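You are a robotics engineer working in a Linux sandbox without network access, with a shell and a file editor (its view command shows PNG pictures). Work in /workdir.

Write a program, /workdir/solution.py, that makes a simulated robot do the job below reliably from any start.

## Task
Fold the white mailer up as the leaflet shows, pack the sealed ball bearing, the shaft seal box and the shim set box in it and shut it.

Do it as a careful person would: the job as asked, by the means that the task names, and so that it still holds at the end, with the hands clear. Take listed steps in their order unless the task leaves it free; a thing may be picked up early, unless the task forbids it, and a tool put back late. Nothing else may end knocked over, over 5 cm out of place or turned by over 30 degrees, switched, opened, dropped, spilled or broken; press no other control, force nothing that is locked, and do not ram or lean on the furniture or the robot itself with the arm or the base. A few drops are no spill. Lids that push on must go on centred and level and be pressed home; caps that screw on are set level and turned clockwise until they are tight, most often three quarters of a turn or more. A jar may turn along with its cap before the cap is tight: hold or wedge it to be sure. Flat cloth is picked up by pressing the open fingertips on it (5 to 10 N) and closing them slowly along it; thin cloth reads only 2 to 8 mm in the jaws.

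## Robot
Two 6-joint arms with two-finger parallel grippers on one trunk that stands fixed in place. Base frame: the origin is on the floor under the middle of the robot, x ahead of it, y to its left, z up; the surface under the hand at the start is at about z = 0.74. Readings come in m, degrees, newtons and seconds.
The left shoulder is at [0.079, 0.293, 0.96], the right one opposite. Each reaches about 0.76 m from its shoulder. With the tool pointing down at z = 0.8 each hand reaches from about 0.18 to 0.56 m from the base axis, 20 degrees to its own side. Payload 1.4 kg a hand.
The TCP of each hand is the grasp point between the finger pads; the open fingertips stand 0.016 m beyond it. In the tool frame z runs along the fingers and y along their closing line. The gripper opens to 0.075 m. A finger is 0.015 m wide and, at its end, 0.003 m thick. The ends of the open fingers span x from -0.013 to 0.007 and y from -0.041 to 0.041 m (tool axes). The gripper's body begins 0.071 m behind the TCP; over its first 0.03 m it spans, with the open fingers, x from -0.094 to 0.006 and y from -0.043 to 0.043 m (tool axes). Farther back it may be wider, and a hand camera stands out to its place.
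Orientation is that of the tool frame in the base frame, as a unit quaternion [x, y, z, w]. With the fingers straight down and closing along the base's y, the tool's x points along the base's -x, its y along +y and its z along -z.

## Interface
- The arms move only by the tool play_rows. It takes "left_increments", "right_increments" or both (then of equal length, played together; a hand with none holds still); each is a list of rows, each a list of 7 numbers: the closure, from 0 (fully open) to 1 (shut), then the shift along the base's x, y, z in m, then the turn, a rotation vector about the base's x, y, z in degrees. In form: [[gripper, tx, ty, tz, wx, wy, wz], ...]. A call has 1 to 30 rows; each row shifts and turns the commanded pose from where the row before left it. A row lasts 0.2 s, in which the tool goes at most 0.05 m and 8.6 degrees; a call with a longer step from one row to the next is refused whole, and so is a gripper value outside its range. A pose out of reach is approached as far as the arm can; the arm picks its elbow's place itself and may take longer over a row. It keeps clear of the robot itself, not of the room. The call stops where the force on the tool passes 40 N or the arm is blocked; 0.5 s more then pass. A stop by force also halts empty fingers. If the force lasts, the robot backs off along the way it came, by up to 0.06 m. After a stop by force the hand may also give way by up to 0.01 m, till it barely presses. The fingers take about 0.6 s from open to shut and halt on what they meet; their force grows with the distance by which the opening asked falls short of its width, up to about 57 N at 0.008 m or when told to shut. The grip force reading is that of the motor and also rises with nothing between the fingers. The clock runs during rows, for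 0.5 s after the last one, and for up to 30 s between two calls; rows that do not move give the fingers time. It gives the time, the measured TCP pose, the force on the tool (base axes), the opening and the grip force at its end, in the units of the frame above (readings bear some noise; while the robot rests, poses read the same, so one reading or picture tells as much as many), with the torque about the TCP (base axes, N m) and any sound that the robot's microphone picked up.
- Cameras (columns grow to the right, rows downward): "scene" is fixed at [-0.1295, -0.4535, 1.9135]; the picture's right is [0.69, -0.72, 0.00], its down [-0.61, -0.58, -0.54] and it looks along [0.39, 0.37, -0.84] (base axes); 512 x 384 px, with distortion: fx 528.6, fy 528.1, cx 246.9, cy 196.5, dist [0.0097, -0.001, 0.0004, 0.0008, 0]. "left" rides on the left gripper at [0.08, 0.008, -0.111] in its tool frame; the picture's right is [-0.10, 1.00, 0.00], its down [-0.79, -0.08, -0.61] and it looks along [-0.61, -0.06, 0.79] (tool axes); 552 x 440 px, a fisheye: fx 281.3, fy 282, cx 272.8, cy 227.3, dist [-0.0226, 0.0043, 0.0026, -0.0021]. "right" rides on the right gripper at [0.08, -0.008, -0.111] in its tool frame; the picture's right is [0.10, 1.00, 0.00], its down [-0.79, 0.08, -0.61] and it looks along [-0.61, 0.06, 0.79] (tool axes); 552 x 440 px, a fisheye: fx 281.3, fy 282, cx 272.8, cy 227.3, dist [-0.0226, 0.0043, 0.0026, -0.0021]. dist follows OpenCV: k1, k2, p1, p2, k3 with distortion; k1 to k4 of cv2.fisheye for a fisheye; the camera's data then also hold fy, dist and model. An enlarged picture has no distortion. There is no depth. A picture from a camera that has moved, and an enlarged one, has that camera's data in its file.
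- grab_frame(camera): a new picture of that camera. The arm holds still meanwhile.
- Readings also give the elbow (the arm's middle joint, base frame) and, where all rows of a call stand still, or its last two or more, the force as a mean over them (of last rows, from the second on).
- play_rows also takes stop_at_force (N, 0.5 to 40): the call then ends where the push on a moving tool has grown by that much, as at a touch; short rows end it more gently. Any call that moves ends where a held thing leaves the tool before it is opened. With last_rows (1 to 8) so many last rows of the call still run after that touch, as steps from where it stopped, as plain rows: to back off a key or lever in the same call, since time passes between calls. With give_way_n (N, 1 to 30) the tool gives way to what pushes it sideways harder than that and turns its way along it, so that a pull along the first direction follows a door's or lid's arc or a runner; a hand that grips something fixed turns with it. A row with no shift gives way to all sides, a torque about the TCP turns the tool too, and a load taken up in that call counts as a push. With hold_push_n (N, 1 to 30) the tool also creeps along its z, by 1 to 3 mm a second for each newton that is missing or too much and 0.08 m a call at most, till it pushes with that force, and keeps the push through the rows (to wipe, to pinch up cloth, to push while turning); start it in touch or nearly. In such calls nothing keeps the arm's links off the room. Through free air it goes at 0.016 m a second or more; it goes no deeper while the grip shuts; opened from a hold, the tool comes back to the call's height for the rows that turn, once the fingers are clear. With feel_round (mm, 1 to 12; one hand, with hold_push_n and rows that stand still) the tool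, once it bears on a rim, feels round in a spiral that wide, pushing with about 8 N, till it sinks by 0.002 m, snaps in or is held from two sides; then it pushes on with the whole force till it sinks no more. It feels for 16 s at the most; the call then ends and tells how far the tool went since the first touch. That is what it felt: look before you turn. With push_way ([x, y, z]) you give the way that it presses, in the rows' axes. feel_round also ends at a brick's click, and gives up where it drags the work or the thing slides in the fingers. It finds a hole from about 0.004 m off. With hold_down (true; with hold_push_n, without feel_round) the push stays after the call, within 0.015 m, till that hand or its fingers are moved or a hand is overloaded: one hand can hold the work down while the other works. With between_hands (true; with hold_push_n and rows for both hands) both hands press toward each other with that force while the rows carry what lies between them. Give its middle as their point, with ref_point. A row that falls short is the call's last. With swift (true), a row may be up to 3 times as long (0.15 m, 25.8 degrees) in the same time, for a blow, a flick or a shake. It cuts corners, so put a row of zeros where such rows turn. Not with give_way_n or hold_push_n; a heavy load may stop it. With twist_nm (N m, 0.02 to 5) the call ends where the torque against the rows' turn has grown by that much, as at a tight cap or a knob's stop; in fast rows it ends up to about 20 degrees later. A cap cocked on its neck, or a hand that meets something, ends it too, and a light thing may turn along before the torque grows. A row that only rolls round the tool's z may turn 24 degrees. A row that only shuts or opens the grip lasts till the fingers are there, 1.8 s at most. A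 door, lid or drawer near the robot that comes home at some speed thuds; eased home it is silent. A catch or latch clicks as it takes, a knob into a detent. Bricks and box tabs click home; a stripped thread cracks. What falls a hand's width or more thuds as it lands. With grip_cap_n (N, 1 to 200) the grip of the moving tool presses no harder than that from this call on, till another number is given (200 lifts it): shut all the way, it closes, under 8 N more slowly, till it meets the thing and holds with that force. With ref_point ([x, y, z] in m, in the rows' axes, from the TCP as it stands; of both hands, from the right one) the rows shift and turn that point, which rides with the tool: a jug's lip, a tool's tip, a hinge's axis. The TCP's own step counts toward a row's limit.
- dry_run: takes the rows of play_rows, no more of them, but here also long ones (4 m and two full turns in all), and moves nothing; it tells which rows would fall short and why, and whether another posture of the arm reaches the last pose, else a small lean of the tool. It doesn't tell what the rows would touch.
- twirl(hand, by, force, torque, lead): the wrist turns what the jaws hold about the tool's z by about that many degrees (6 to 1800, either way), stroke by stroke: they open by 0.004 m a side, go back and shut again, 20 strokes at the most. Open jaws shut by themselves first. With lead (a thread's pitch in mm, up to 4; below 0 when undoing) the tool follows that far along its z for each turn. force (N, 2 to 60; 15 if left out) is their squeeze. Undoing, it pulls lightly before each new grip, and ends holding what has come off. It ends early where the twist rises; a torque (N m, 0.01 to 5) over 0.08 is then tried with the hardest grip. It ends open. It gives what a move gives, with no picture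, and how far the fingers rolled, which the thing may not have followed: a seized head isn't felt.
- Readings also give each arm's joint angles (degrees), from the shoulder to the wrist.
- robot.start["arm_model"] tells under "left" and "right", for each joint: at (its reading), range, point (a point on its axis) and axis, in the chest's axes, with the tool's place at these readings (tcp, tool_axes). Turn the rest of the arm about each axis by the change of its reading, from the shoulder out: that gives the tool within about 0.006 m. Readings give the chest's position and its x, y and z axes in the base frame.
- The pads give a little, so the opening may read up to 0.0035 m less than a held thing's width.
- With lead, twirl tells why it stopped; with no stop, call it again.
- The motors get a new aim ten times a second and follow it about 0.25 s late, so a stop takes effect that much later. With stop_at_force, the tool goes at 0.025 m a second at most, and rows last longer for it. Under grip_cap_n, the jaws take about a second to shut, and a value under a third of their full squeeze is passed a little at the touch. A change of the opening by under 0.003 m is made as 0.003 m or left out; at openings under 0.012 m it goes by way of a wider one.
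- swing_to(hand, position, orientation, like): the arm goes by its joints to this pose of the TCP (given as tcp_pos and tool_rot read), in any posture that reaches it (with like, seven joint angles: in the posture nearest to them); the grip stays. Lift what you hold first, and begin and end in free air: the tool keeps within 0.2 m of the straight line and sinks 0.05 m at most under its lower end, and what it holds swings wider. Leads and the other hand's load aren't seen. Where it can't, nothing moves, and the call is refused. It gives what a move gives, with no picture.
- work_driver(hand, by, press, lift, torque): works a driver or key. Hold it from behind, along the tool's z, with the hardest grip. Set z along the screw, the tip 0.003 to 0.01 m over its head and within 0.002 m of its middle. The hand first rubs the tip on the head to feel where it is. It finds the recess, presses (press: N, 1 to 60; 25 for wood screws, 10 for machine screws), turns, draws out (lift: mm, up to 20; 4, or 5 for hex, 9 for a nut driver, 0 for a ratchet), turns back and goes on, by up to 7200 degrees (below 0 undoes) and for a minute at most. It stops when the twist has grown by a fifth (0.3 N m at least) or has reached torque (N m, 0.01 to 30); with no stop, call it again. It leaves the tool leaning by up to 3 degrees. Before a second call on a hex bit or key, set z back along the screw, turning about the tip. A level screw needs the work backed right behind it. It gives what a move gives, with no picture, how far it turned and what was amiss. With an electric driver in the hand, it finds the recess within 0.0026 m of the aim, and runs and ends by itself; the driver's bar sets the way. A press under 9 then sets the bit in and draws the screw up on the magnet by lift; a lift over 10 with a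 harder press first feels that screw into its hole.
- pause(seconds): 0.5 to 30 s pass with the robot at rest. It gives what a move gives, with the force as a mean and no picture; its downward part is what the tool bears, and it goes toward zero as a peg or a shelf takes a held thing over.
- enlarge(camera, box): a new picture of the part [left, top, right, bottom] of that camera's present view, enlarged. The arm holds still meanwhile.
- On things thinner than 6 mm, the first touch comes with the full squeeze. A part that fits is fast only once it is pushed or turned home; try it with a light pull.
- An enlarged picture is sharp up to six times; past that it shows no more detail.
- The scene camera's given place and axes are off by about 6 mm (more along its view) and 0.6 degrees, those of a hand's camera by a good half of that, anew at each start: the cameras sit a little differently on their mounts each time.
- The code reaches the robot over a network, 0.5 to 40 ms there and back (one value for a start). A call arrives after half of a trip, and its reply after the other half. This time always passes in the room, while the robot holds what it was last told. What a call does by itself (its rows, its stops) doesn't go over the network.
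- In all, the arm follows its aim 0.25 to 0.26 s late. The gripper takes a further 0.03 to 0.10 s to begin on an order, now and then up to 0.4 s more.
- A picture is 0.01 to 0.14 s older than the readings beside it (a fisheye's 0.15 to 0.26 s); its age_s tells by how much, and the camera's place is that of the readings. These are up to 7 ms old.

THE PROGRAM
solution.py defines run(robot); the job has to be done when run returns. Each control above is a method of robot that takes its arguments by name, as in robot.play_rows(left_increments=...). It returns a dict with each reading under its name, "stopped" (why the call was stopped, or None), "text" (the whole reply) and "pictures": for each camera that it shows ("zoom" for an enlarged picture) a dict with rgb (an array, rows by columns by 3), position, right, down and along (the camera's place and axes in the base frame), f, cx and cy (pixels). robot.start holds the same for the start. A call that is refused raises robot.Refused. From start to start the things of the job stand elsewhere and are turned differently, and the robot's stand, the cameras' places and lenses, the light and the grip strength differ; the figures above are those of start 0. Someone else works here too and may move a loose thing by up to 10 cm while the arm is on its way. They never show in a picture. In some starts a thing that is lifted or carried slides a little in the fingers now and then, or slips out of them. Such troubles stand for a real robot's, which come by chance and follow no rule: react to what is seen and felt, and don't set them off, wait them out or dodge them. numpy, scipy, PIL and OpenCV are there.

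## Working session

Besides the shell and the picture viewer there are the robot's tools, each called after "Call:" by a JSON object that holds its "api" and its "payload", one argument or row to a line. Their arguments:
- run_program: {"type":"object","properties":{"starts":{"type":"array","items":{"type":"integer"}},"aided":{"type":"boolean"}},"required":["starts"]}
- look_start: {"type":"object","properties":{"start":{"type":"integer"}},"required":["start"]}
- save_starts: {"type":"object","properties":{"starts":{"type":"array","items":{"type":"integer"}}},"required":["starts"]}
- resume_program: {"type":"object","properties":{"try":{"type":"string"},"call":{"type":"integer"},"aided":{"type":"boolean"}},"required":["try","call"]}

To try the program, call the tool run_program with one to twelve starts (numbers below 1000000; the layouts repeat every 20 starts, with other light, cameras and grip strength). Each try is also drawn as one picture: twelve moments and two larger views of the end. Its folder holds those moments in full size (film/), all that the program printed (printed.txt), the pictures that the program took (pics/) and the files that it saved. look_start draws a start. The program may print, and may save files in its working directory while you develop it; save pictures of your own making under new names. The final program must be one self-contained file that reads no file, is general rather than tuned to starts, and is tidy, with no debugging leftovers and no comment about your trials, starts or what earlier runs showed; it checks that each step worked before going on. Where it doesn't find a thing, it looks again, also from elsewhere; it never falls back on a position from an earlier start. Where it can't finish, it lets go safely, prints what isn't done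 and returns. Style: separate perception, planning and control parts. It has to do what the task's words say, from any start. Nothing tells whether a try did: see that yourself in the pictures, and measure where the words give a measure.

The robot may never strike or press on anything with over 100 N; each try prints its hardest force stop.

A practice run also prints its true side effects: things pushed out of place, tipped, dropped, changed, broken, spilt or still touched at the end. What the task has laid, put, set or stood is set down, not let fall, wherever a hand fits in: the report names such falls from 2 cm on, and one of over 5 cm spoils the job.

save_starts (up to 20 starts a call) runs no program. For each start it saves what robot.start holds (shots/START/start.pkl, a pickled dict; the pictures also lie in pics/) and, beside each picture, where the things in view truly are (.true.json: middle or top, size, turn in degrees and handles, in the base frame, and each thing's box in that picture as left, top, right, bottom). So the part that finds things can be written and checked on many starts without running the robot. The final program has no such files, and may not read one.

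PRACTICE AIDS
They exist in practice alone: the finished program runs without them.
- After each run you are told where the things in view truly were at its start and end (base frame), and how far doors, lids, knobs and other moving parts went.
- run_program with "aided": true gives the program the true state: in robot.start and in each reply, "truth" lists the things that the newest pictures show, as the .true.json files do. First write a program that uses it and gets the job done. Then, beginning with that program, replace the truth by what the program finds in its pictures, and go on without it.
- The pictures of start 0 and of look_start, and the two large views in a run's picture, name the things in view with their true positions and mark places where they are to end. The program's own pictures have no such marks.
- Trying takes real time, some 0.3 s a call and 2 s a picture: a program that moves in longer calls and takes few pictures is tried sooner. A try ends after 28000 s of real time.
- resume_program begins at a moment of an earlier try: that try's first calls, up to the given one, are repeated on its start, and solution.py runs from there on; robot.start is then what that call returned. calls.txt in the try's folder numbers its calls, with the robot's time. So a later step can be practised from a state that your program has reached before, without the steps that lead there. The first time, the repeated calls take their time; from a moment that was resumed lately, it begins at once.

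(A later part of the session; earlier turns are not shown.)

View /workdir/tmp/a.png

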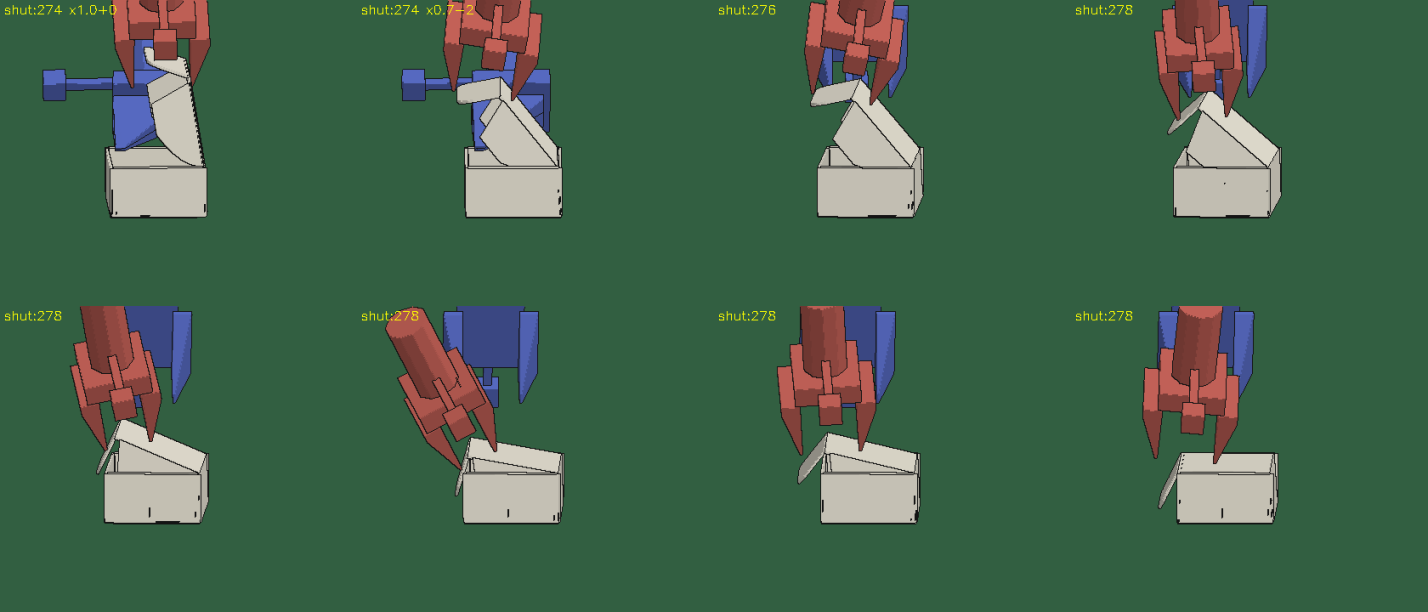

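```bash
cd /workdir && wc -l src/*.py exp.py
```

```text
  264 src/a_geometry.py
  320 src/b_sight.py
  357 src/c_plan.py
  220 src/d_arms.py
   79 src/e_eyes.py
  281 src/f_job.py
   37 exp.py
 1558 total
```

```bash
cd /workdir && cat src/a_geometry.py src/c_plan.py
```

```text
"""Folds the white mailer, packs the three parts in it and shuts it.

The file has four parts: geometry, perception, planning and control.
Poses are 4 x 4 matrices in metres. Places on the mailer are in millimetres in its own frame:
the origin is under the middle of its floor, u runs toward the lid, v to the left and z up.
"""
import copy
import re
from collections import namedtuple

import cv2
import numpy as np
from scipy.optimize import least_squares
from scipy.spatial.transform import Rotation

# ======================================================================================
# Geometry
# ======================================================================================

HANDS = ("left", "right")
OTHER = {"left": "right", "right": "left"}
SIGN = {"left": 1, "right": -1}
MM = 1e-3
TABLE = 0.74
TIP = (1, 0, 16)


def unit(v):
    v = np.asarray(v, float)
    return v / np.linalg.norm(v)


def exp_rot(vector):
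    return cv2.Rodrigues(np.asarray(vector, float).reshape(3))[0]


def log_rot(rot):
    return Rotation.from_matrix(rot).as_rotvec()


def rot_x(degrees):
    return exp_rot([np.radians(degrees), 0, 0])


def rot_y(degrees):
    return exp_rot([0, np.radians(degrees), 0])


def rot_z(degrees):
    return exp_rot([0, 0, np.radians(degrees)])


def sind(degrees):
    return np.sin(np.radians(degrees))


def cosd(degrees):
    return np.cos(np.radians(degrees))


def pose(rot=np.eye(3), place=(0, 0, 0)):
    out = np.eye(4)
    out[:3, :3], out[:3, 3] = rot, place
    return out


def inverse(p):
    return pose(p[:3, :3].T, -p[:3, :3].T @ p[:3, 3])


def apply(p, points):
    return np.asarray(points, float) @ p[:3, :3].T + p[:3, 3]


def blend(a, b, t):
    rot = exp_rot(t * log_rot(b[:3, :3] @ a[:3, :3].T)) @ a[:3, :3]
    return pose(rot, a[:3, 3] * (1 - t) + b[:3, 3] * t)


def apart(a, b):
    """The distance (m) and the angle (degrees) between two poses."""
    return np.linalg.norm(b[:3, 3] - a[:3, 3]), np.degrees(np.linalg.norm(log_rot(b[:3, :3] @ a[:3, :3].T)))


def nearest_rotation(matrix):
    u, _, vt = np.linalg.svd(matrix)
    return u @ vt


def heading(p):
    return np.degrees(np.arctan2(p[1, 0], p[0, 0]))


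def spaced(start, end, step):
    """Evenly spaced values after start, up to and with end."""
    return np.linspace(start, end, max(1, int(np.ceil(abs(end - start) / step))) + 1)[1:]


# ---- The arms

JOINTS = [0, 1, 3, 4, 5, 6]
STIFFNESS = np.array([75, 75, 75, 10, 10, 10.0])
FRICTION = np.radians([0.42, 0.6, 0.75, 0.95, 1.05, 0.75])
GEAR_FRICTION = np.radians([0.06, 0.1, 0.06, 0.2, 0.2, 0.2])
DROOP = np.radians([0, 0.026, 0.025, 0, 0, 0])
FLEX = np.radians([0.03, 0.03, 0.08, 1.0, 1.0, 0.8])
STRAIGHT_ELBOW = np.radians(25)


class Chain:
    """The kinematics of one arm."""

    def __init__(self, model, chest):
        self.home = np.radians(np.array(model["at"])[JOINTS])
        self.limits = np.radians(np.array(model["range"])[JOINTS])
        self.limits[2, 0] = max(self.limits[2, 0], STRAIGHT_ELBOW)
        self.points = np.array(model["point"])[JOINTS] + chest
        self.axes = np.array([unit(model["axis"][j]) for j in JOINTS])
        self.tool = pose(nearest_rotation(np.array(model["tool_axes"]).T), np.array(model["tcp"]) + chest)

    def links(self, q):
        """The tool's pose, and a point on each joint's axis with that axis."""
        rot, shift = np.eye(3), np.zeros(3)
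        points, axes = np.empty((6, 3)), np.empty((6, 3))
        for j in range(6):
            points[j], axes[j] = rot @ self.points[j] + shift, rot @ self.axes[j]
            rot = rot @ exp_rot(self.axes[j] * (q[j] - self.home[j]))
            shift = points[j] - rot @ self.points[j]
        return pose(rot, shift) @ self.tool, points, axes

    def forward(self, q):
        return self.links(q)[0]

    def jacobian(self, q):
        tool, points, axes = self.links(q)
        return tool, np.vstack([np.cross(axes, tool[:3, 3] - points).T, axes.T])

    def solve(self, goal, q):
        """The joint angles near q that come closest to the goal, and how far they miss it."""
        weight = np.array([1, 1, 1, 0.2, 0.2, 0.2])
        low, high = self.limits[:, 0] + 0.04, self.limits[:, 1] - 0.04
        for _ in range(40):
            tool, jac = self.jacobian(q)
            miss = np.r_[goal[:3, 3] - tool[:3, 3], log_rot(goal[:3, :3] @ tool[:3, :3].T)] * weight
            if np.linalg.norm(miss) < 3e-5:
                break
            jac = jac * weight[:, None]
            step = np.linalg.solve(jac.T @ jac + 1e-5 * np.eye(6), jac.T @ miss)
            held = ((q <= low) & (step < 0)) | ((q >= high) & (step > 0))
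            if held.any():
                jac = jac * ~held
                step = np.linalg.solve(jac.T @ jac + 1e-5 * np.eye(6), jac.T @ miss)
            q = np.clip(q + step * min(1, 0.4 / max(1e-9, abs(step).max())), low, high)
        return q, np.linalg.norm(miss)

    def torques(self, q, load):
        """The torques on the joints from the arm's weight, and those with which the tool exerts a load."""
        tool, points, axes = self.links(q)
        centres = np.array([points[0], (points[1] + points[2]) / 2, (points[2] + points[3]) / 2,
                            points[3], points[4], apply(tool, [-0.04, 0, -0.1])])
        masses = np.array([0, 1.5, 1.0, 0.45, 0.4, 0.7])
        outer = np.cumsum(masses[::-1])[::-1]
        lever = np.cumsum((centres * masses[:, None])[::-1], 0)[::-1] - outer[:, None] * points
        weight = 9.81 * (lever[:, 0] * axes[:, 1] - lever[:, 1] * axes[:, 0])
        return weight, np.cross(axes, tool[:3, 3] - points) @ load[:3] + axes @ load[3:]

    def sag(self, q, load=np.zeros(6)):
        """How far each joint bends beyond its reading."""
        weight, work = self.torques(q, load)
        return FLEX * (weight - work)


class Errors:
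    """How an arm truly differs from its readings: at its joints, its foot, its tool and its camera (degrees, mm)."""

    DOUBT = np.array([0.7, 0.7, 0.7, 2.5, 2.5, 2.5] + [10, 10, 5, 0.3, 1] + [1, 1, 2] + [2.5] * 3 + [0.35] * 3)

    def __init__(self, chain, x=0 * DOUBT):
        self.chain = chain
        self.joints = np.radians(x[:6])
        self.foot = pose(exp_rot(np.radians([*x[9:11], 0])), chain.points[0] + x[6:9] * MM) @ pose(place=-chain.points[0])
        self.tool = pose(place=x[11:14] * MM)
        self.camera = pose(exp_rot(np.radians(x[17:])), x[14:17] * MM)

    def true_pose(self, q, sag):
        return self.foot @ self.chain.forward(q + self.joints + sag) @ self.tool

    def joints_for(self, goal, near, sag):
        q, miss = self.chain.solve(inverse(self.foot) @ goal @ inverse(self.tool), near + self.joints + sag)
        return q - self.joints - sag, miss


def read_pose(reply, hand):
    return pose(Rotation.from_quat(reply[hand + "_tool_rot"]).as_matrix(), reply[hand + "_tcp_pos"])


def read_joints(reply, hand):
    return np.radians(np.array(reply[hand + "_joint angles"])[JOINTS])


# ---- The mailer: its panels as they lie in the flat blank (mm)

CARD = 2.6
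Panel = namedtuple("Panel", "parent hinge axis outline")


def mirrored(outline):
    return [(u, -v) for u, v in outline][::-1]


def make_panels():
    ear = [(64.6, 94.8), (122, 94.8), (120.1, 127.5), (106, 152.3), (69, 152.3), (64.6, 148.2)]
    wing = [(127.2, 86.8), (237.4, 86.8), (218.3, 140.7), (176.6, 140.7), (161.8, 132), (150.8, 124.2),
            (139.6, 114.2), (132.6, 105.2), (128.4, 96.2)]
    front = [(-61.5, 95), (-124.2, 95), (-124.2, 11.5), (-119, 10.2), (-115, 6.4), (-113.3, 0.5)]
    tuck = [(300.6, 60.6), (298.8, 69.2), (293.8, 76.6), (286.6, 81.2), (278.4, 82.7), (244, 82.7)]
    panels = {
        "floor": Panel(None, None, None, [(-61.5, -98.3), (61.5, -98.3), (61.5, 98.3), (-61.5, 98.3)]),
        "front wall": Panel("floor", (-61.5, 0), (0, 1), front + mirrored(front)),
        "back wall": Panel("floor", (61.5, 0), (0, -1), [(61.5, -95), (124.8, -95), (124.8, 95), (61.5, 95)]),
        "lid": Panel("back wall", (124.8, 0), (0, -1), [(124.8, -87.3), (244, -87.3), (244, 87.3), (124.8, 87.3)]),
        "tuck": Panel("lid", (244, 0), (0, -1), tuck + mirrored(tuck)),
    }
    for side, sign in SIGN.items():
        for name, parent, hinge, outline in (
                ("front ear", "front wall", 94.8, [(-u, v) for u, v in ear][::-1]),
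                ("back ear", "back wall", 94.8, ear),
                ("outer wall", "floor", 98.3,
                 [(-61.5, 98.3), (61.5, 98.3), (62.8, 104.5), (62.8, 161.4), (-62.8, 161.4), (-62.8, 104.5)]),
                ("wall top", side + " outer wall", 161.4, [(-58.6, 161.4), (58.6, 161.4), (58.5, 168), (-58.5, 168)]),
                ("inner wall", side + " wall top", 168, [(-58.5, 168), (58.5, 168), (55.8, 228.9), (-55.8, 228.9)]),
                ("lid wing", "lid", 86.8, wing)):
            panels[side + " " + name] = Panel(parent, (0, sign * hinge), (sign, 0),
                                              outline if sign > 0 else mirrored(outline))
    return panels


PANELS = make_panels()


def hinge_pose(name, angle):
    panel = PANELS[name]
    if panel.parent is None:
        return np.eye(4)
    rot = exp_rot(np.radians(angle) * np.array([*panel.axis, 0.0]))
    hinge = np.array([*panel.hinge, CARD / 2]) * MM
    return pose(rot, hinge - rot @ hinge)


def panel_pose(name, angles):
    """Takes points of the flat blank to where a panel carries them at these fold angles."""
    if name is None:
        return np.eye(4)
    return panel_pose(PANELS[name].parent, angles) @ hinge_pose(name, angles.get(name, 0))


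# ---- The parts

# A part: its hand, size (mm), the angle after which it looks the same, the squeeze (N) that it takes,
# whether the jaws stand across the box to pack it, and the v at which it is lowered and let go.
Part = namedtuple("Part", "name colour hand size symmetry squeeze across places")
PARTS = [Part("shim set box", "yellow", "right", (70, 40, 17), 180, 10, True, (-40, -40)),
         Part("shaft seal box", "purple", "right", (50, 50, 18), 90, 10, False, (14, -14)),
         Part("sealed ball bearing", "blue", "left", (55, 55, 20), 15, 25, False, (-49, -53))]
# ======================================================================================
# Planning
# ======================================================================================

OPEN = 75.0
DOWN = np.diag([-1.0, 1.0, -1.0])
MIRROR = np.diag([1.0, -1.0, 1.0, 1.0])
RIM = 65.7
U, V, Z = np.eye(3)

# One leg of a path: the pose, jaw opening (mm) and load (N, N m) to end with (None: as they are),
# the longest step (mm), the least number of rows, and whether to go by the joints.
Way = namedtuple("Way", "pose gap load step rows free", defaults=(None, None, None, 25, 1, False))
NO_LOAD = np.zeros(6)


def tool(yaw=0, out=0, lean=0):
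    """The right hand pointing down, turned by yaw, with its wrist out to its side and leaning toward the robot."""
    return rot_y(-lean) @ rot_x(out) @ rot_z(yaw) @ DOWN


def spot(panel, angles, u, v, z=CARD / 2):
    """Where a point of the flat blank is at these fold angles (mm)."""
    return apply(panel_pose(panel, angles), np.array([u, v, z]) * MM) / MM


def crease_moment(length, angle):
    """What it takes to bend a crease of that length (mm) by an angle from its rest, in N m."""
    return 1.2 * length * MM * np.clip(angle / 7, -1, 1)


def ramp(x, *pairs):
    return np.interp(x, *zip(*pairs))


def behind(rot, gap, inward):
    """The lower corner of the face of the open finger that pushes along inward."""
    return 7, -np.sign(rot[:, 1] @ inward) * gap / 2, 16


def foremost(rot, way):
    """The part of the shut fingertips that leads along a way."""
    x, y, _ = np.clip(12 * (way @ rot), -1, 1)
    return 1 + 6 * x, CARD * y, 16


class Station:
    """Paths on the mailer. They are written for the right hand and mirrored for the left."""

    def __init__(self, frame, hand):
        self.frame = frame
        self.flip = MIRROR if hand == "left" else np.eye(4)

    def pose(self, rot, place, point=TIP, carrier=np.eye(4)):
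        """The pose that has a point of the tool at a place, perhaps on a panel that carries it."""
        local = pose(rot, (np.array(place, float) - rot @ np.array(point, float)) * MM)
        return self.frame @ self.flip @ carrier @ local @ self.flip

    def way(self, rot, place, point=TIP, carrier=np.eye(4), push=None, at=None, twist=(0, 0, 0), **options):
        """A leg to that pose. The tool pushes (N) at its point, or at another place, and twists (N m)."""
        goal = self.pose(rot, place, point, carrier)
        if push is not None:
            frame = self.frame @ self.flip
            force = frame[:3, :3] @ np.array(push, float)
            where = apply(carrier, np.array(place) * MM) if at is None else np.array(at) * MM
            torque = frame[:3, :3] @ np.array(twist, float) * np.linalg.det(self.flip)
            options["load"] = np.r_[force, np.cross(apply(frame, where) - goal[:3, 3], force) + torque]
        return Way(goal, **options)

    # ---- Holding the card down

    def hold(self, u, v, rot, force, brace=0 * Z, z=CARD):
        """The way above a place, and the ways to press on it, braced against what the other hand will do."""
        place, point = np.array([u, v, z]), foremost(rot, -Z)
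        return (self.way(rot, place + 12 * Z, point, gap=0),
                [self.way(rot, place, point, step=5), self.way(rot, place, point, push=-force * Z, rows=3),
                 self.way(rot, place, point, push=brace - force * Z, rows=2)])

    # ---- Prying a flat panel up by the friction of a fingertip on its edge, then swinging it from behind

    def pry(self, rot, gap, edge, inward, crease, top, squeeze):
        """The way beside the edge, the ways to bear on it, the ways up along edge(angle), and the ways off."""
        point, flat = behind(rot, gap, inward), edge(0) * [1, 1, 0]
        bear = [self.way(rot, flat - 5 * inward - 5 * Z, point, step=4),
                self.way(rot, flat + 12 * inward - 4 * Z, point, rows=4),
                self.way(rot, flat + 14 * inward - Z, point, rows=4),
                self.way(rot, flat - 3 * Z, point, rows=4, push=squeeze * inward),
                self.way(rot, flat + Z, point, rows=4, push=squeeze * inward)]
        rise = []
        for angle in spaced(0, top, top / 10):
            across = unit(edge(angle + 1) - edge(angle))
            lift = crease_moment(crease, angle) * np.radians(1) / (np.linalg.norm(edge(angle + 1) - edge(angle)) * MM)
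            rise.append(self.way(rot, edge(angle), point, push=lift * across + squeeze * (across[2] * inward - across @ inward * Z)))
        off = [self.way(rot, edge(0.55 * top), point, push=2 * inward, rows=3),
               self.way(rot, edge(0.55 * top) - 14 * inward, point, load=NO_LOAD, rows=2)]
        return self.way(rot, flat - 5 * inward + 8 * Z, point, gap=gap), bear, rise, off

    def swing(self, rot, gap, hinge, inward, width, angle, effort=0, **options):
        """A finger behind a panel: the edge lies on the finger's face, from upright on its tip lies on the panel."""
< truncated lines 364-379 >
...ay(13, more=9, step=6), way(17, step=6)]
        away = [way(75, load=NO_LOAD, rows=2), way(45, step=15), way(35, more=25)]
        return self.pry(rot, 56, edge, V, 110, 42, 6), under, [way(a, 1) for a in spaced(17, 105, 7.5)], away

    def front_start(self, v=-60, press=24):
        """One fingertip stands on the floor behind the crease, the other nips the edge, and the hand rolls over the first."""
        def way(lean, span, z, press=0, effort=0, **options):
            rot, turn = tool(90, 8, lean), effort * crease_moment(190, 3 - lean)
            return self.way(rot, [-54, v, z], behind(rot, span, -U), twist=turn * V,
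                            push=turn / 0.063 * (cosd(lean) * Z - sind(lean) * U) - press * Z, **options)

        stand = [way(4, OPEN, CARD, step=4), way(3, OPEN, CARD, press, rows=6)]
        nip = [way(3, 70, CARD, press, gap=0, rows=5), Way(rows=3)]
        roll = [way(lean, 69, CARD, press, 1) for lean in spaced(3, -43, 3.5)]
        off = [way(-22, 69, CARD, 15, rows=6), way(-22, OPEN, CARD, 6, gap=OPEN, rows=3), way(-22, OPEN, 20, load=NO_LOAD)]
        return way(4, OPEN, 12, gap=OPEN), stand, nip, roll, off

    def front_lift(self):
        hinge, width = (-61.5, -70), 62.7

        def way(angle, effort=0, more=0, **options):
            rot, gap = tool(90, ramp(angle, (15, 8), (100, 35)), 10), ramp(angle, (50, 56), (110, 36))
            return self.swing(rot, gap, hinge, U, width + more, angle, effort * crease_moment(190, angle), **options)

        under = [way(12, more=9, step=6), way(15, step=6)]
        away = [way(a, (a - 75) / 80) for a in spaced(152, 80, 9)] + [way(70, load=NO_LOAD, rows=2), way(70, more=30)]
        return under, [way(a, 1) for a in spaced(15, 152, 6.6)], away

    # ---- The back wall, carried by the lid's wing with the lid folding back

    def on_wing(self, back, lid, wing, depth=17, effort=0, **options):
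        wall, top = effort * crease_moment(190, back), effort * crease_moment(175, lid)
        carrier = panel_pose("right lid wing", {"back wall": back, "lid": lid, "right lid wing": wing})
        return self.way(rot_z(4) @ tool(0, 90), [170, -86.8 - depth, CARD / 2], carrier=carrier,
                        push=(cosd(back) * Z - sind(back) * U) * (wall - top) / 0.063, twist=-top * V,
                        at=[61.5 + 63 * cosd(back), -60, 63 * sind(back)], **options)

    def back_fold(self, wing):
        def lid(back):
            return ramp(back, (40, 0), (75, -32), (152, -108))

        reach = [self.on_wing(0, 0, wing + 8, 85, gap=24), self.on_wing(0, 0, wing + 3, 58), self.on_wing(0, 0, wing, step=8)]
        over = [self.on_wing(b, lid(b), ramp(b, (0, wing), (45, 35)), effort=1, step=15) for b in spaced(0, 152, 5)]
        back = [self.on_wing(152 - 66 * t, -108 + 52 * t, 35, effort=1 - t, step=15) for t in spaced(0, 1, 0.1)]
        away = [Way(load=NO_LOAD, rows=2), Way(gap=34, rows=3), self.on_wing(86, -56, 35, 85, step=15)]
        return reach, over, back, away

    # ---- An ear pinched and twisted, far enough to spring back to a right angle

    def on_ear(self, wall, wall_angle, angle, back=0, turn=0, tilt=0, effort=0, **options):
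        sign, ear = -1 if wall == "front" else 1, f"right {wall} ear"
        rot = np.array([[0, 0, -sign], [-sign, 0, 0], [0, 1, 0]]) @ rot_y(0 if wall == "front" else -35)
        return self.way(rot_x(turn) @ rot_y(-tilt) @ rot, [sign * (61.5 + 42), -94.8 - 34, CARD / 2 - tilt / 8],
                        (1, 0, 16 + back), panel_pose(ear, {wall + " wall": wall_angle, ear: angle}),
                        push=0 * Z, twist=-sign * effort * crease_moment(57, angle) * Z, **options)

    def ear_twist(self, wall, wall_angle, start):
        """A front ear is met turned, to spare the wrist's range; a back ear tilted, to pass the lid's wing."""
        first, tilt = (max(start, 18), 0) if wall == "front" else (start, 20)

        def way(angle, back=0, **options):
            return self.on_ear(wall, wall_angle + tilt * ramp(angle, (start, 0.4), (50, 0)), angle, back, **options)

        reach = [self.on_ear(wall, wall_angle, start, back, start - first, tilt, gap=26, step=10) for back in (38, 0)]
        return (reach, way(first, gap=0, rows=4), [way(a, effort=1) for a in spaced(first, 152, 6.4)],
                [way(a, effort=(a - 86) / 66) for a in spaced(152, 86, 6.4)] + [Way(gap=24, rows=2), way(86, 45, step=15)])

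    def steady(self, wall_angle, ear_angle):
        """A back ear pinched and drawn down: it stands the back wall upright against the weight of the lid."""
        reach = [self.on_ear("back", wall_angle, ear_angle, back, gap=26, step=10) for back in (38, 0)]
        draw = [self.on_ear("back", angle, ear_angle) for angle in spaced(wall_angle, 89, 3)]
        return reach, [Way(gap=0, rows=4), *draw, Way(rows=2)], [Way(gap=24, rows=3), self.on_ear("back", 87, ear_angle, 45, step=15)]

    # ---- A side wall rolled in: one finger turns the inner wall over, the other comes to back the outer wall

    def side_roll(self):
        def bent(outer, turn):
            top = ramp(turn - outer, (0, 0), (100, 80), (160, 90))
            return {"right outer wall": outer, "right wall top": top, "right inner wall": turn - outer - top}

        def edge(turn):
            return spot("right inner wall", bent(0.35 * turn, turn), 0, -228.9, 0)

        def way(turn, **options):
            angles = bent(ramp(turn, (25, 8), (115, 88), (150, 90)), turn)
            depth = ramp(turn, (65, 40), (110, 49), (135, 49), (180, 44), (245, 55), (270, 52))
            tip = spot("right inner wall", angles, -8, -168 - depth, 0)
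            if turn < 65:
                tip = spot("right inner wall", angles, -8, -228.9, 0) + 21 * (cosd(65) * V - sind(65) * Z)
            out = ramp(turn, (150, 45), (180, 40), (215, 15), (248, -5), (270, 0))
            span = (tip[1] + 99.6) / cosd(out) + 55 * sind(max(0, -out))
            gap = ramp(turn, (70, 0), (135, 74), (168, 74), (180, min(74, span)))
            across = np.array([0, sind(turn), cosd(turn)])
            push = ramp(turn, (25, 1), (115, 1.3), (135, 3)) * across if turn < 180 else -3 * Z
            return self.way(tool(0, out, 8), tip, (1, gap / 2, 16), gap=gap, push=push, **options)

        low = tool(0, 45, 8)
        under = [self.way(low, [-8, -250, 24], gap=0), self.way(low, [-8, -236, 9], step=8), self.way(low, [-8, -219, 9], step=8)]
        return (self.pry(tool(0, 10, 8), 56, edge, V, 180, 75, 5), under, [way(t) for t in spaced(20, 167, 7)],
                [way(t) for t in spaced(167, 240, 7)], [way(t) for t in spaced(240, 270, 4)])

    def side_lock(self, squeeze):
        """The jaws hold the double wall shut and stroke it downward, so that its tabs drop into their slots."""
        def way(z, **options):
            return self.way(tool(0, 0, 8), [-8, -95, z], **options)

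        return ([Way(load=NO_LOAD, gap=22, rows=2), way(24, step=6), Way(rows=2)], [Way(gap=0), Way(rows=7)],
                [way(21, push=-1.4 * squeeze * Z, rows=4), way(11, push=-1.4 * squeeze * Z, rows=5)])

    def side_press(self):
        """The way out of the box, the way above the double wall, and the ways to press its top home."""
        def way(z, **options):
            return self.way(tool(90), [0, -93, z], **options)

        return ([Way(load=NO_LOAD, rows=2), Way(gap=28, rows=2), self.way(tool(0, 0, 8), [-8, -95, 85])], way(78, gap=0),
                [way(67, step=4), way(66, push=-21 * Z, rows=5), Way(rows=2)])

    # ---- The lid's wings and its tuck, each pinched and twisted

    def wing_twist(self, angles, start):
        """A flat wing is met at an angle, since the wrist cannot point the tool straight across."""
        first = max(start, 20)

        def way(angle, depth=20, turn=0, effort=0, **options):
            carrier = panel_pose("right lid wing", {**angles, "right lid wing": angle})
            return self.way(rot_x(-turn) @ rot_z(-20) @ tool(0, 90), [192 - depth / 3, -86.8 - depth, CARD / 2 - turn / 5],
                            carrier=carrier, push=0 * Z, twist=-effort * crease_moment(110, 90) * carrier[:3, 0], **options)

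        return ([way(start, depth, first - start, gap=36, step=12) for depth in (70, 20)], way(first, gap=0, rows=5),
                [way(a, effort=1) for a in spaced(first, 138, 6.4)],
                [way(a, effort=(a - 80) / 58) for a in spaced(138, 80, 6.4)] + [Way(gap=26, rows=2), way(80, 70, step=15)])

    def tuck_twist(self, angles):
        """An open finger draws the lid up by the tuck's edge, till the tuck stands between the jaws."""
        wall, start = angles["back wall"], angles["back wall"] + angles["lid"]

        def at(slope, angle, reach):
            return spot("tuck", {"back wall": wall, "lid": slope - wall, "tuck": angle}, 244 + reach, -20)

        def draw(slope, beyond=-3, **options):
            rot, down = tool(90, 35, 4), sind(4) * U - cosd(4) * Z
            place = at(slope, angles["tuck"], 56.6) + beyond * U + ramp(slope, (27, 17), (42, 24), (75, 38)) * down
            return self.way(rot, place, behind(rot, OPEN, -U), gap=OPEN, **options)

        def twist(slope, angle, bend=0, lift=0, reach=18, **options):
            across, turn = cosd(slope) * Z - sind(slope) * U, bend * crease_moment(165, 90)
            return self.way(tool(90, 35, slope + angle - 90), at(slope, angle, reach), at=at(slope, angle, 0), twist=-turn * V,
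                            push=(lift * crease_moment(175, 90) - turn) / 0.119 * across, **options)

        slopes = spaced(start, max(78, start + 5), 4)
        return (draw(start, 12), [draw(a, push=1.3 * (cosd(a) * Z - sind(a) * U) - 1.5 * U) for a in slopes],
                twist(74, 24, gap=0, rows=8),
                [twist(ramp(a, (24, 74), (116, 54)), a, 1) for a in spaced(24, 116, 7)],
                [twist(54 + 52 * t, 116 - 54 * t, 1 - t, t) for t in spaced(0, 1, 0.1)],
                [twist(a, 62) for a in spaced(106, 82, 6)] + [Way(gap=40, rows=3), twist(82, 62, reach=80)])

    # ---- The lid shut by the open jaws: the far finger draws it over, the near one bends the tuck in

    def lid_draw(self, start):
        """The way behind the lid's top, and the ways that draw it forward till its wings are inside the walls."""
        def way(slope, beyond=0, **options):
            rot = tool(90, 30, ramp(slope, (90, 4), (135, -10)))
            reach, off = ramp(slope, (85, (0)), (100, 17)), ramp(slope, (85, 17), (100, 0))
            place = spot("lid", {"back wall": 90, "lid": slope - 90}, 244 - reach, 0, 0) - off * Z + beyond * U
            return self.way(rot, place, behind(rot, OPEN, -U), gap=OPEN, **options)

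        return way(start, 14), [way(s, push=ramp(s, (105, 2.2), (120, 3.3)) * (cosd(s) * Z - sind(s) * U)) for s in spaced(start, 135, 4)]

    def astride(self, slope, angle, on_lid, on_tuck=45, off=0, **options):
        """The fingertips on the lid and on the tuck, that far (mm) from the crease between them."""
        angles = {"back wall": 90, "lid": slope - 90, "tuck": angle}
        far, near = spot("lid", angles, 244 - on_lid, 0, 0), spot("tuck", angles, 244 + on_tuck, 0, -off)
        span = far - near
        rot, gap = tool(90, 30, np.degrees(np.arctan2(span[2], span[0]))), min(OPEN, np.linalg.norm(span))
        return self.way(rot, far, foremost(rot, -Z) * np.array([1, 0, 1]) + behind(rot, gap, -U) * V, gap=gap, **options)

    def lid_tuck(self, rest):
        """The ways that bend the tuck, those that put its edge in behind the front wall, and those that press the lid shut."""
        def press(slope, reach, force, **options):
            rot = tool(90, 30, ramp(slope, (160, 5), (180, -4)))
            return self.way(rot, spot("lid", {"back wall": 90, "lid": slope - 90}, 244 - reach, 0, 0), behind(rot, OPEN, -U),
                            gap=OPEN, push=-force * Z, **options)

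        bend = [self.astride(ramp(a, (rest, 135), (120, 147)), a, ramp(a, (rest, 17), (100, 46)), push=-3 * Z) for a in spaced(rest, 120, 5)]
        return ([self.astride(135, rest, 17, off=6, rows=4), *bend],
                [self.astride(s, ramp(s, (153, 120), (159, 112)), 46, push=-3.5 * Z) for s in spaced(147, 159, 2)],
                [press(160, 46, 4, rows=5)] + [press(s, 46, 6) for s in spaced(160, 180, 2.5)] + [press(180, 46, 14, rows=4)])

    # ---- The parts

    def set_down(self, part, grasp, lean):
        """The ways past the lid and over the box's wall, those down to its floor and along it, and the way out."""
        rot = tool(0, 0, lean) if part.across else tool(90, lean)
        taken = self.flip @ inverse(self.frame) @ grasp @ self.flip
        lowered, slid = part.places

        def way(v, z, u=2, rot=rot, **options):
            return self.way(rot, [u, v, z + GRIP_HEIGHT], **options)

        return ([way(-215, CARRY, -10, taken[:3, :3]), way(-205, CARRY, -10), way(-155, RIM + 16), way(lowered, RIM + 16), Way(rows=2)],
                [way(lowered, 14, step=14), way(lowered, 7, step=3), way(slid, 7, step=3), way(slid, CARD + 1, step=2), Way(rows=2)],
                way(slid, RIM + 20, step=14))


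GRIP_HEIGHT = 6
CARRY = 28


def raised(p, height):
    return pose(place=height * MM * Z) @ p


def grasps(part, place):
    """The poses in which the jaws can take a part, each with its lean."""
    for turn in np.arange(0, 360, part.symmetry):
        for lean in (10, 18, 26):
            rot = rot_z(heading(place) + turn) @ tool(0, 0, lean)
            yield pose(rot, place[:3, 3] + GRIP_HEIGHT * MM * Z - rot @ np.array(TIP) * MM), lean


def slide(hand, frames, u, v, rot, force):
    """The ways of a fingertip that presses on the blank and takes it through these frames."""
    ways = [Station(frame, hand).hold(u, v, rot, force)[1][1]._replace(rows=1) for frame in frames]
    for before, way in zip(ways, ways[1:]):
        way.load[:3] += 0.55 * force * unit(way.pose[:3, 3] - before.pose[:3, 3] + 1e-6 * Z)
    return ways[1:] + [ways[-1]._replace(rows=3)]


# Where the right hand stands over the mailer to look at it.
VANTAGE = tool(20, 0, 0), (-25, -135, 170)
SIDE_VANTAGE = tool(90, 62, 0), (-20, -150, 130)
LID_VANTAGE = tool(75, 15, 15), (70, -170, 200)

# Where the right hand stands (turn, place in mm) to see the blank and learn its arm's errors.
SURVEY = [(tool(0, 0, 6), (310, -125, 980)), (tool(10, 10, 25), (480, -130, 880)), (tool(0, 50, 0), (420, -150, 860)),
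          (tool(-45, 5, 0), (370, -130, 850)), (tool(25, 10, 8), (370, -220, 830)), (tool(90, 35, 10), (370, -110, 850)),
          (tool(90, 5, -5), (290, -160, 830)), (tool(30, 0, -10), (340, -130, 880))]



# Where it stands to search the table.
SEARCH = [(tool(0, 5, 15), (430, -250, 930)), (tool(10, 10, 30), (520, -190, 940)), (tool(0, 5, 0), (310, -270, 930)),
          (tool(0, 0, 10), (400, -120, 960)), (tool(-20, 20, 20), (480, -330, 900))]
```

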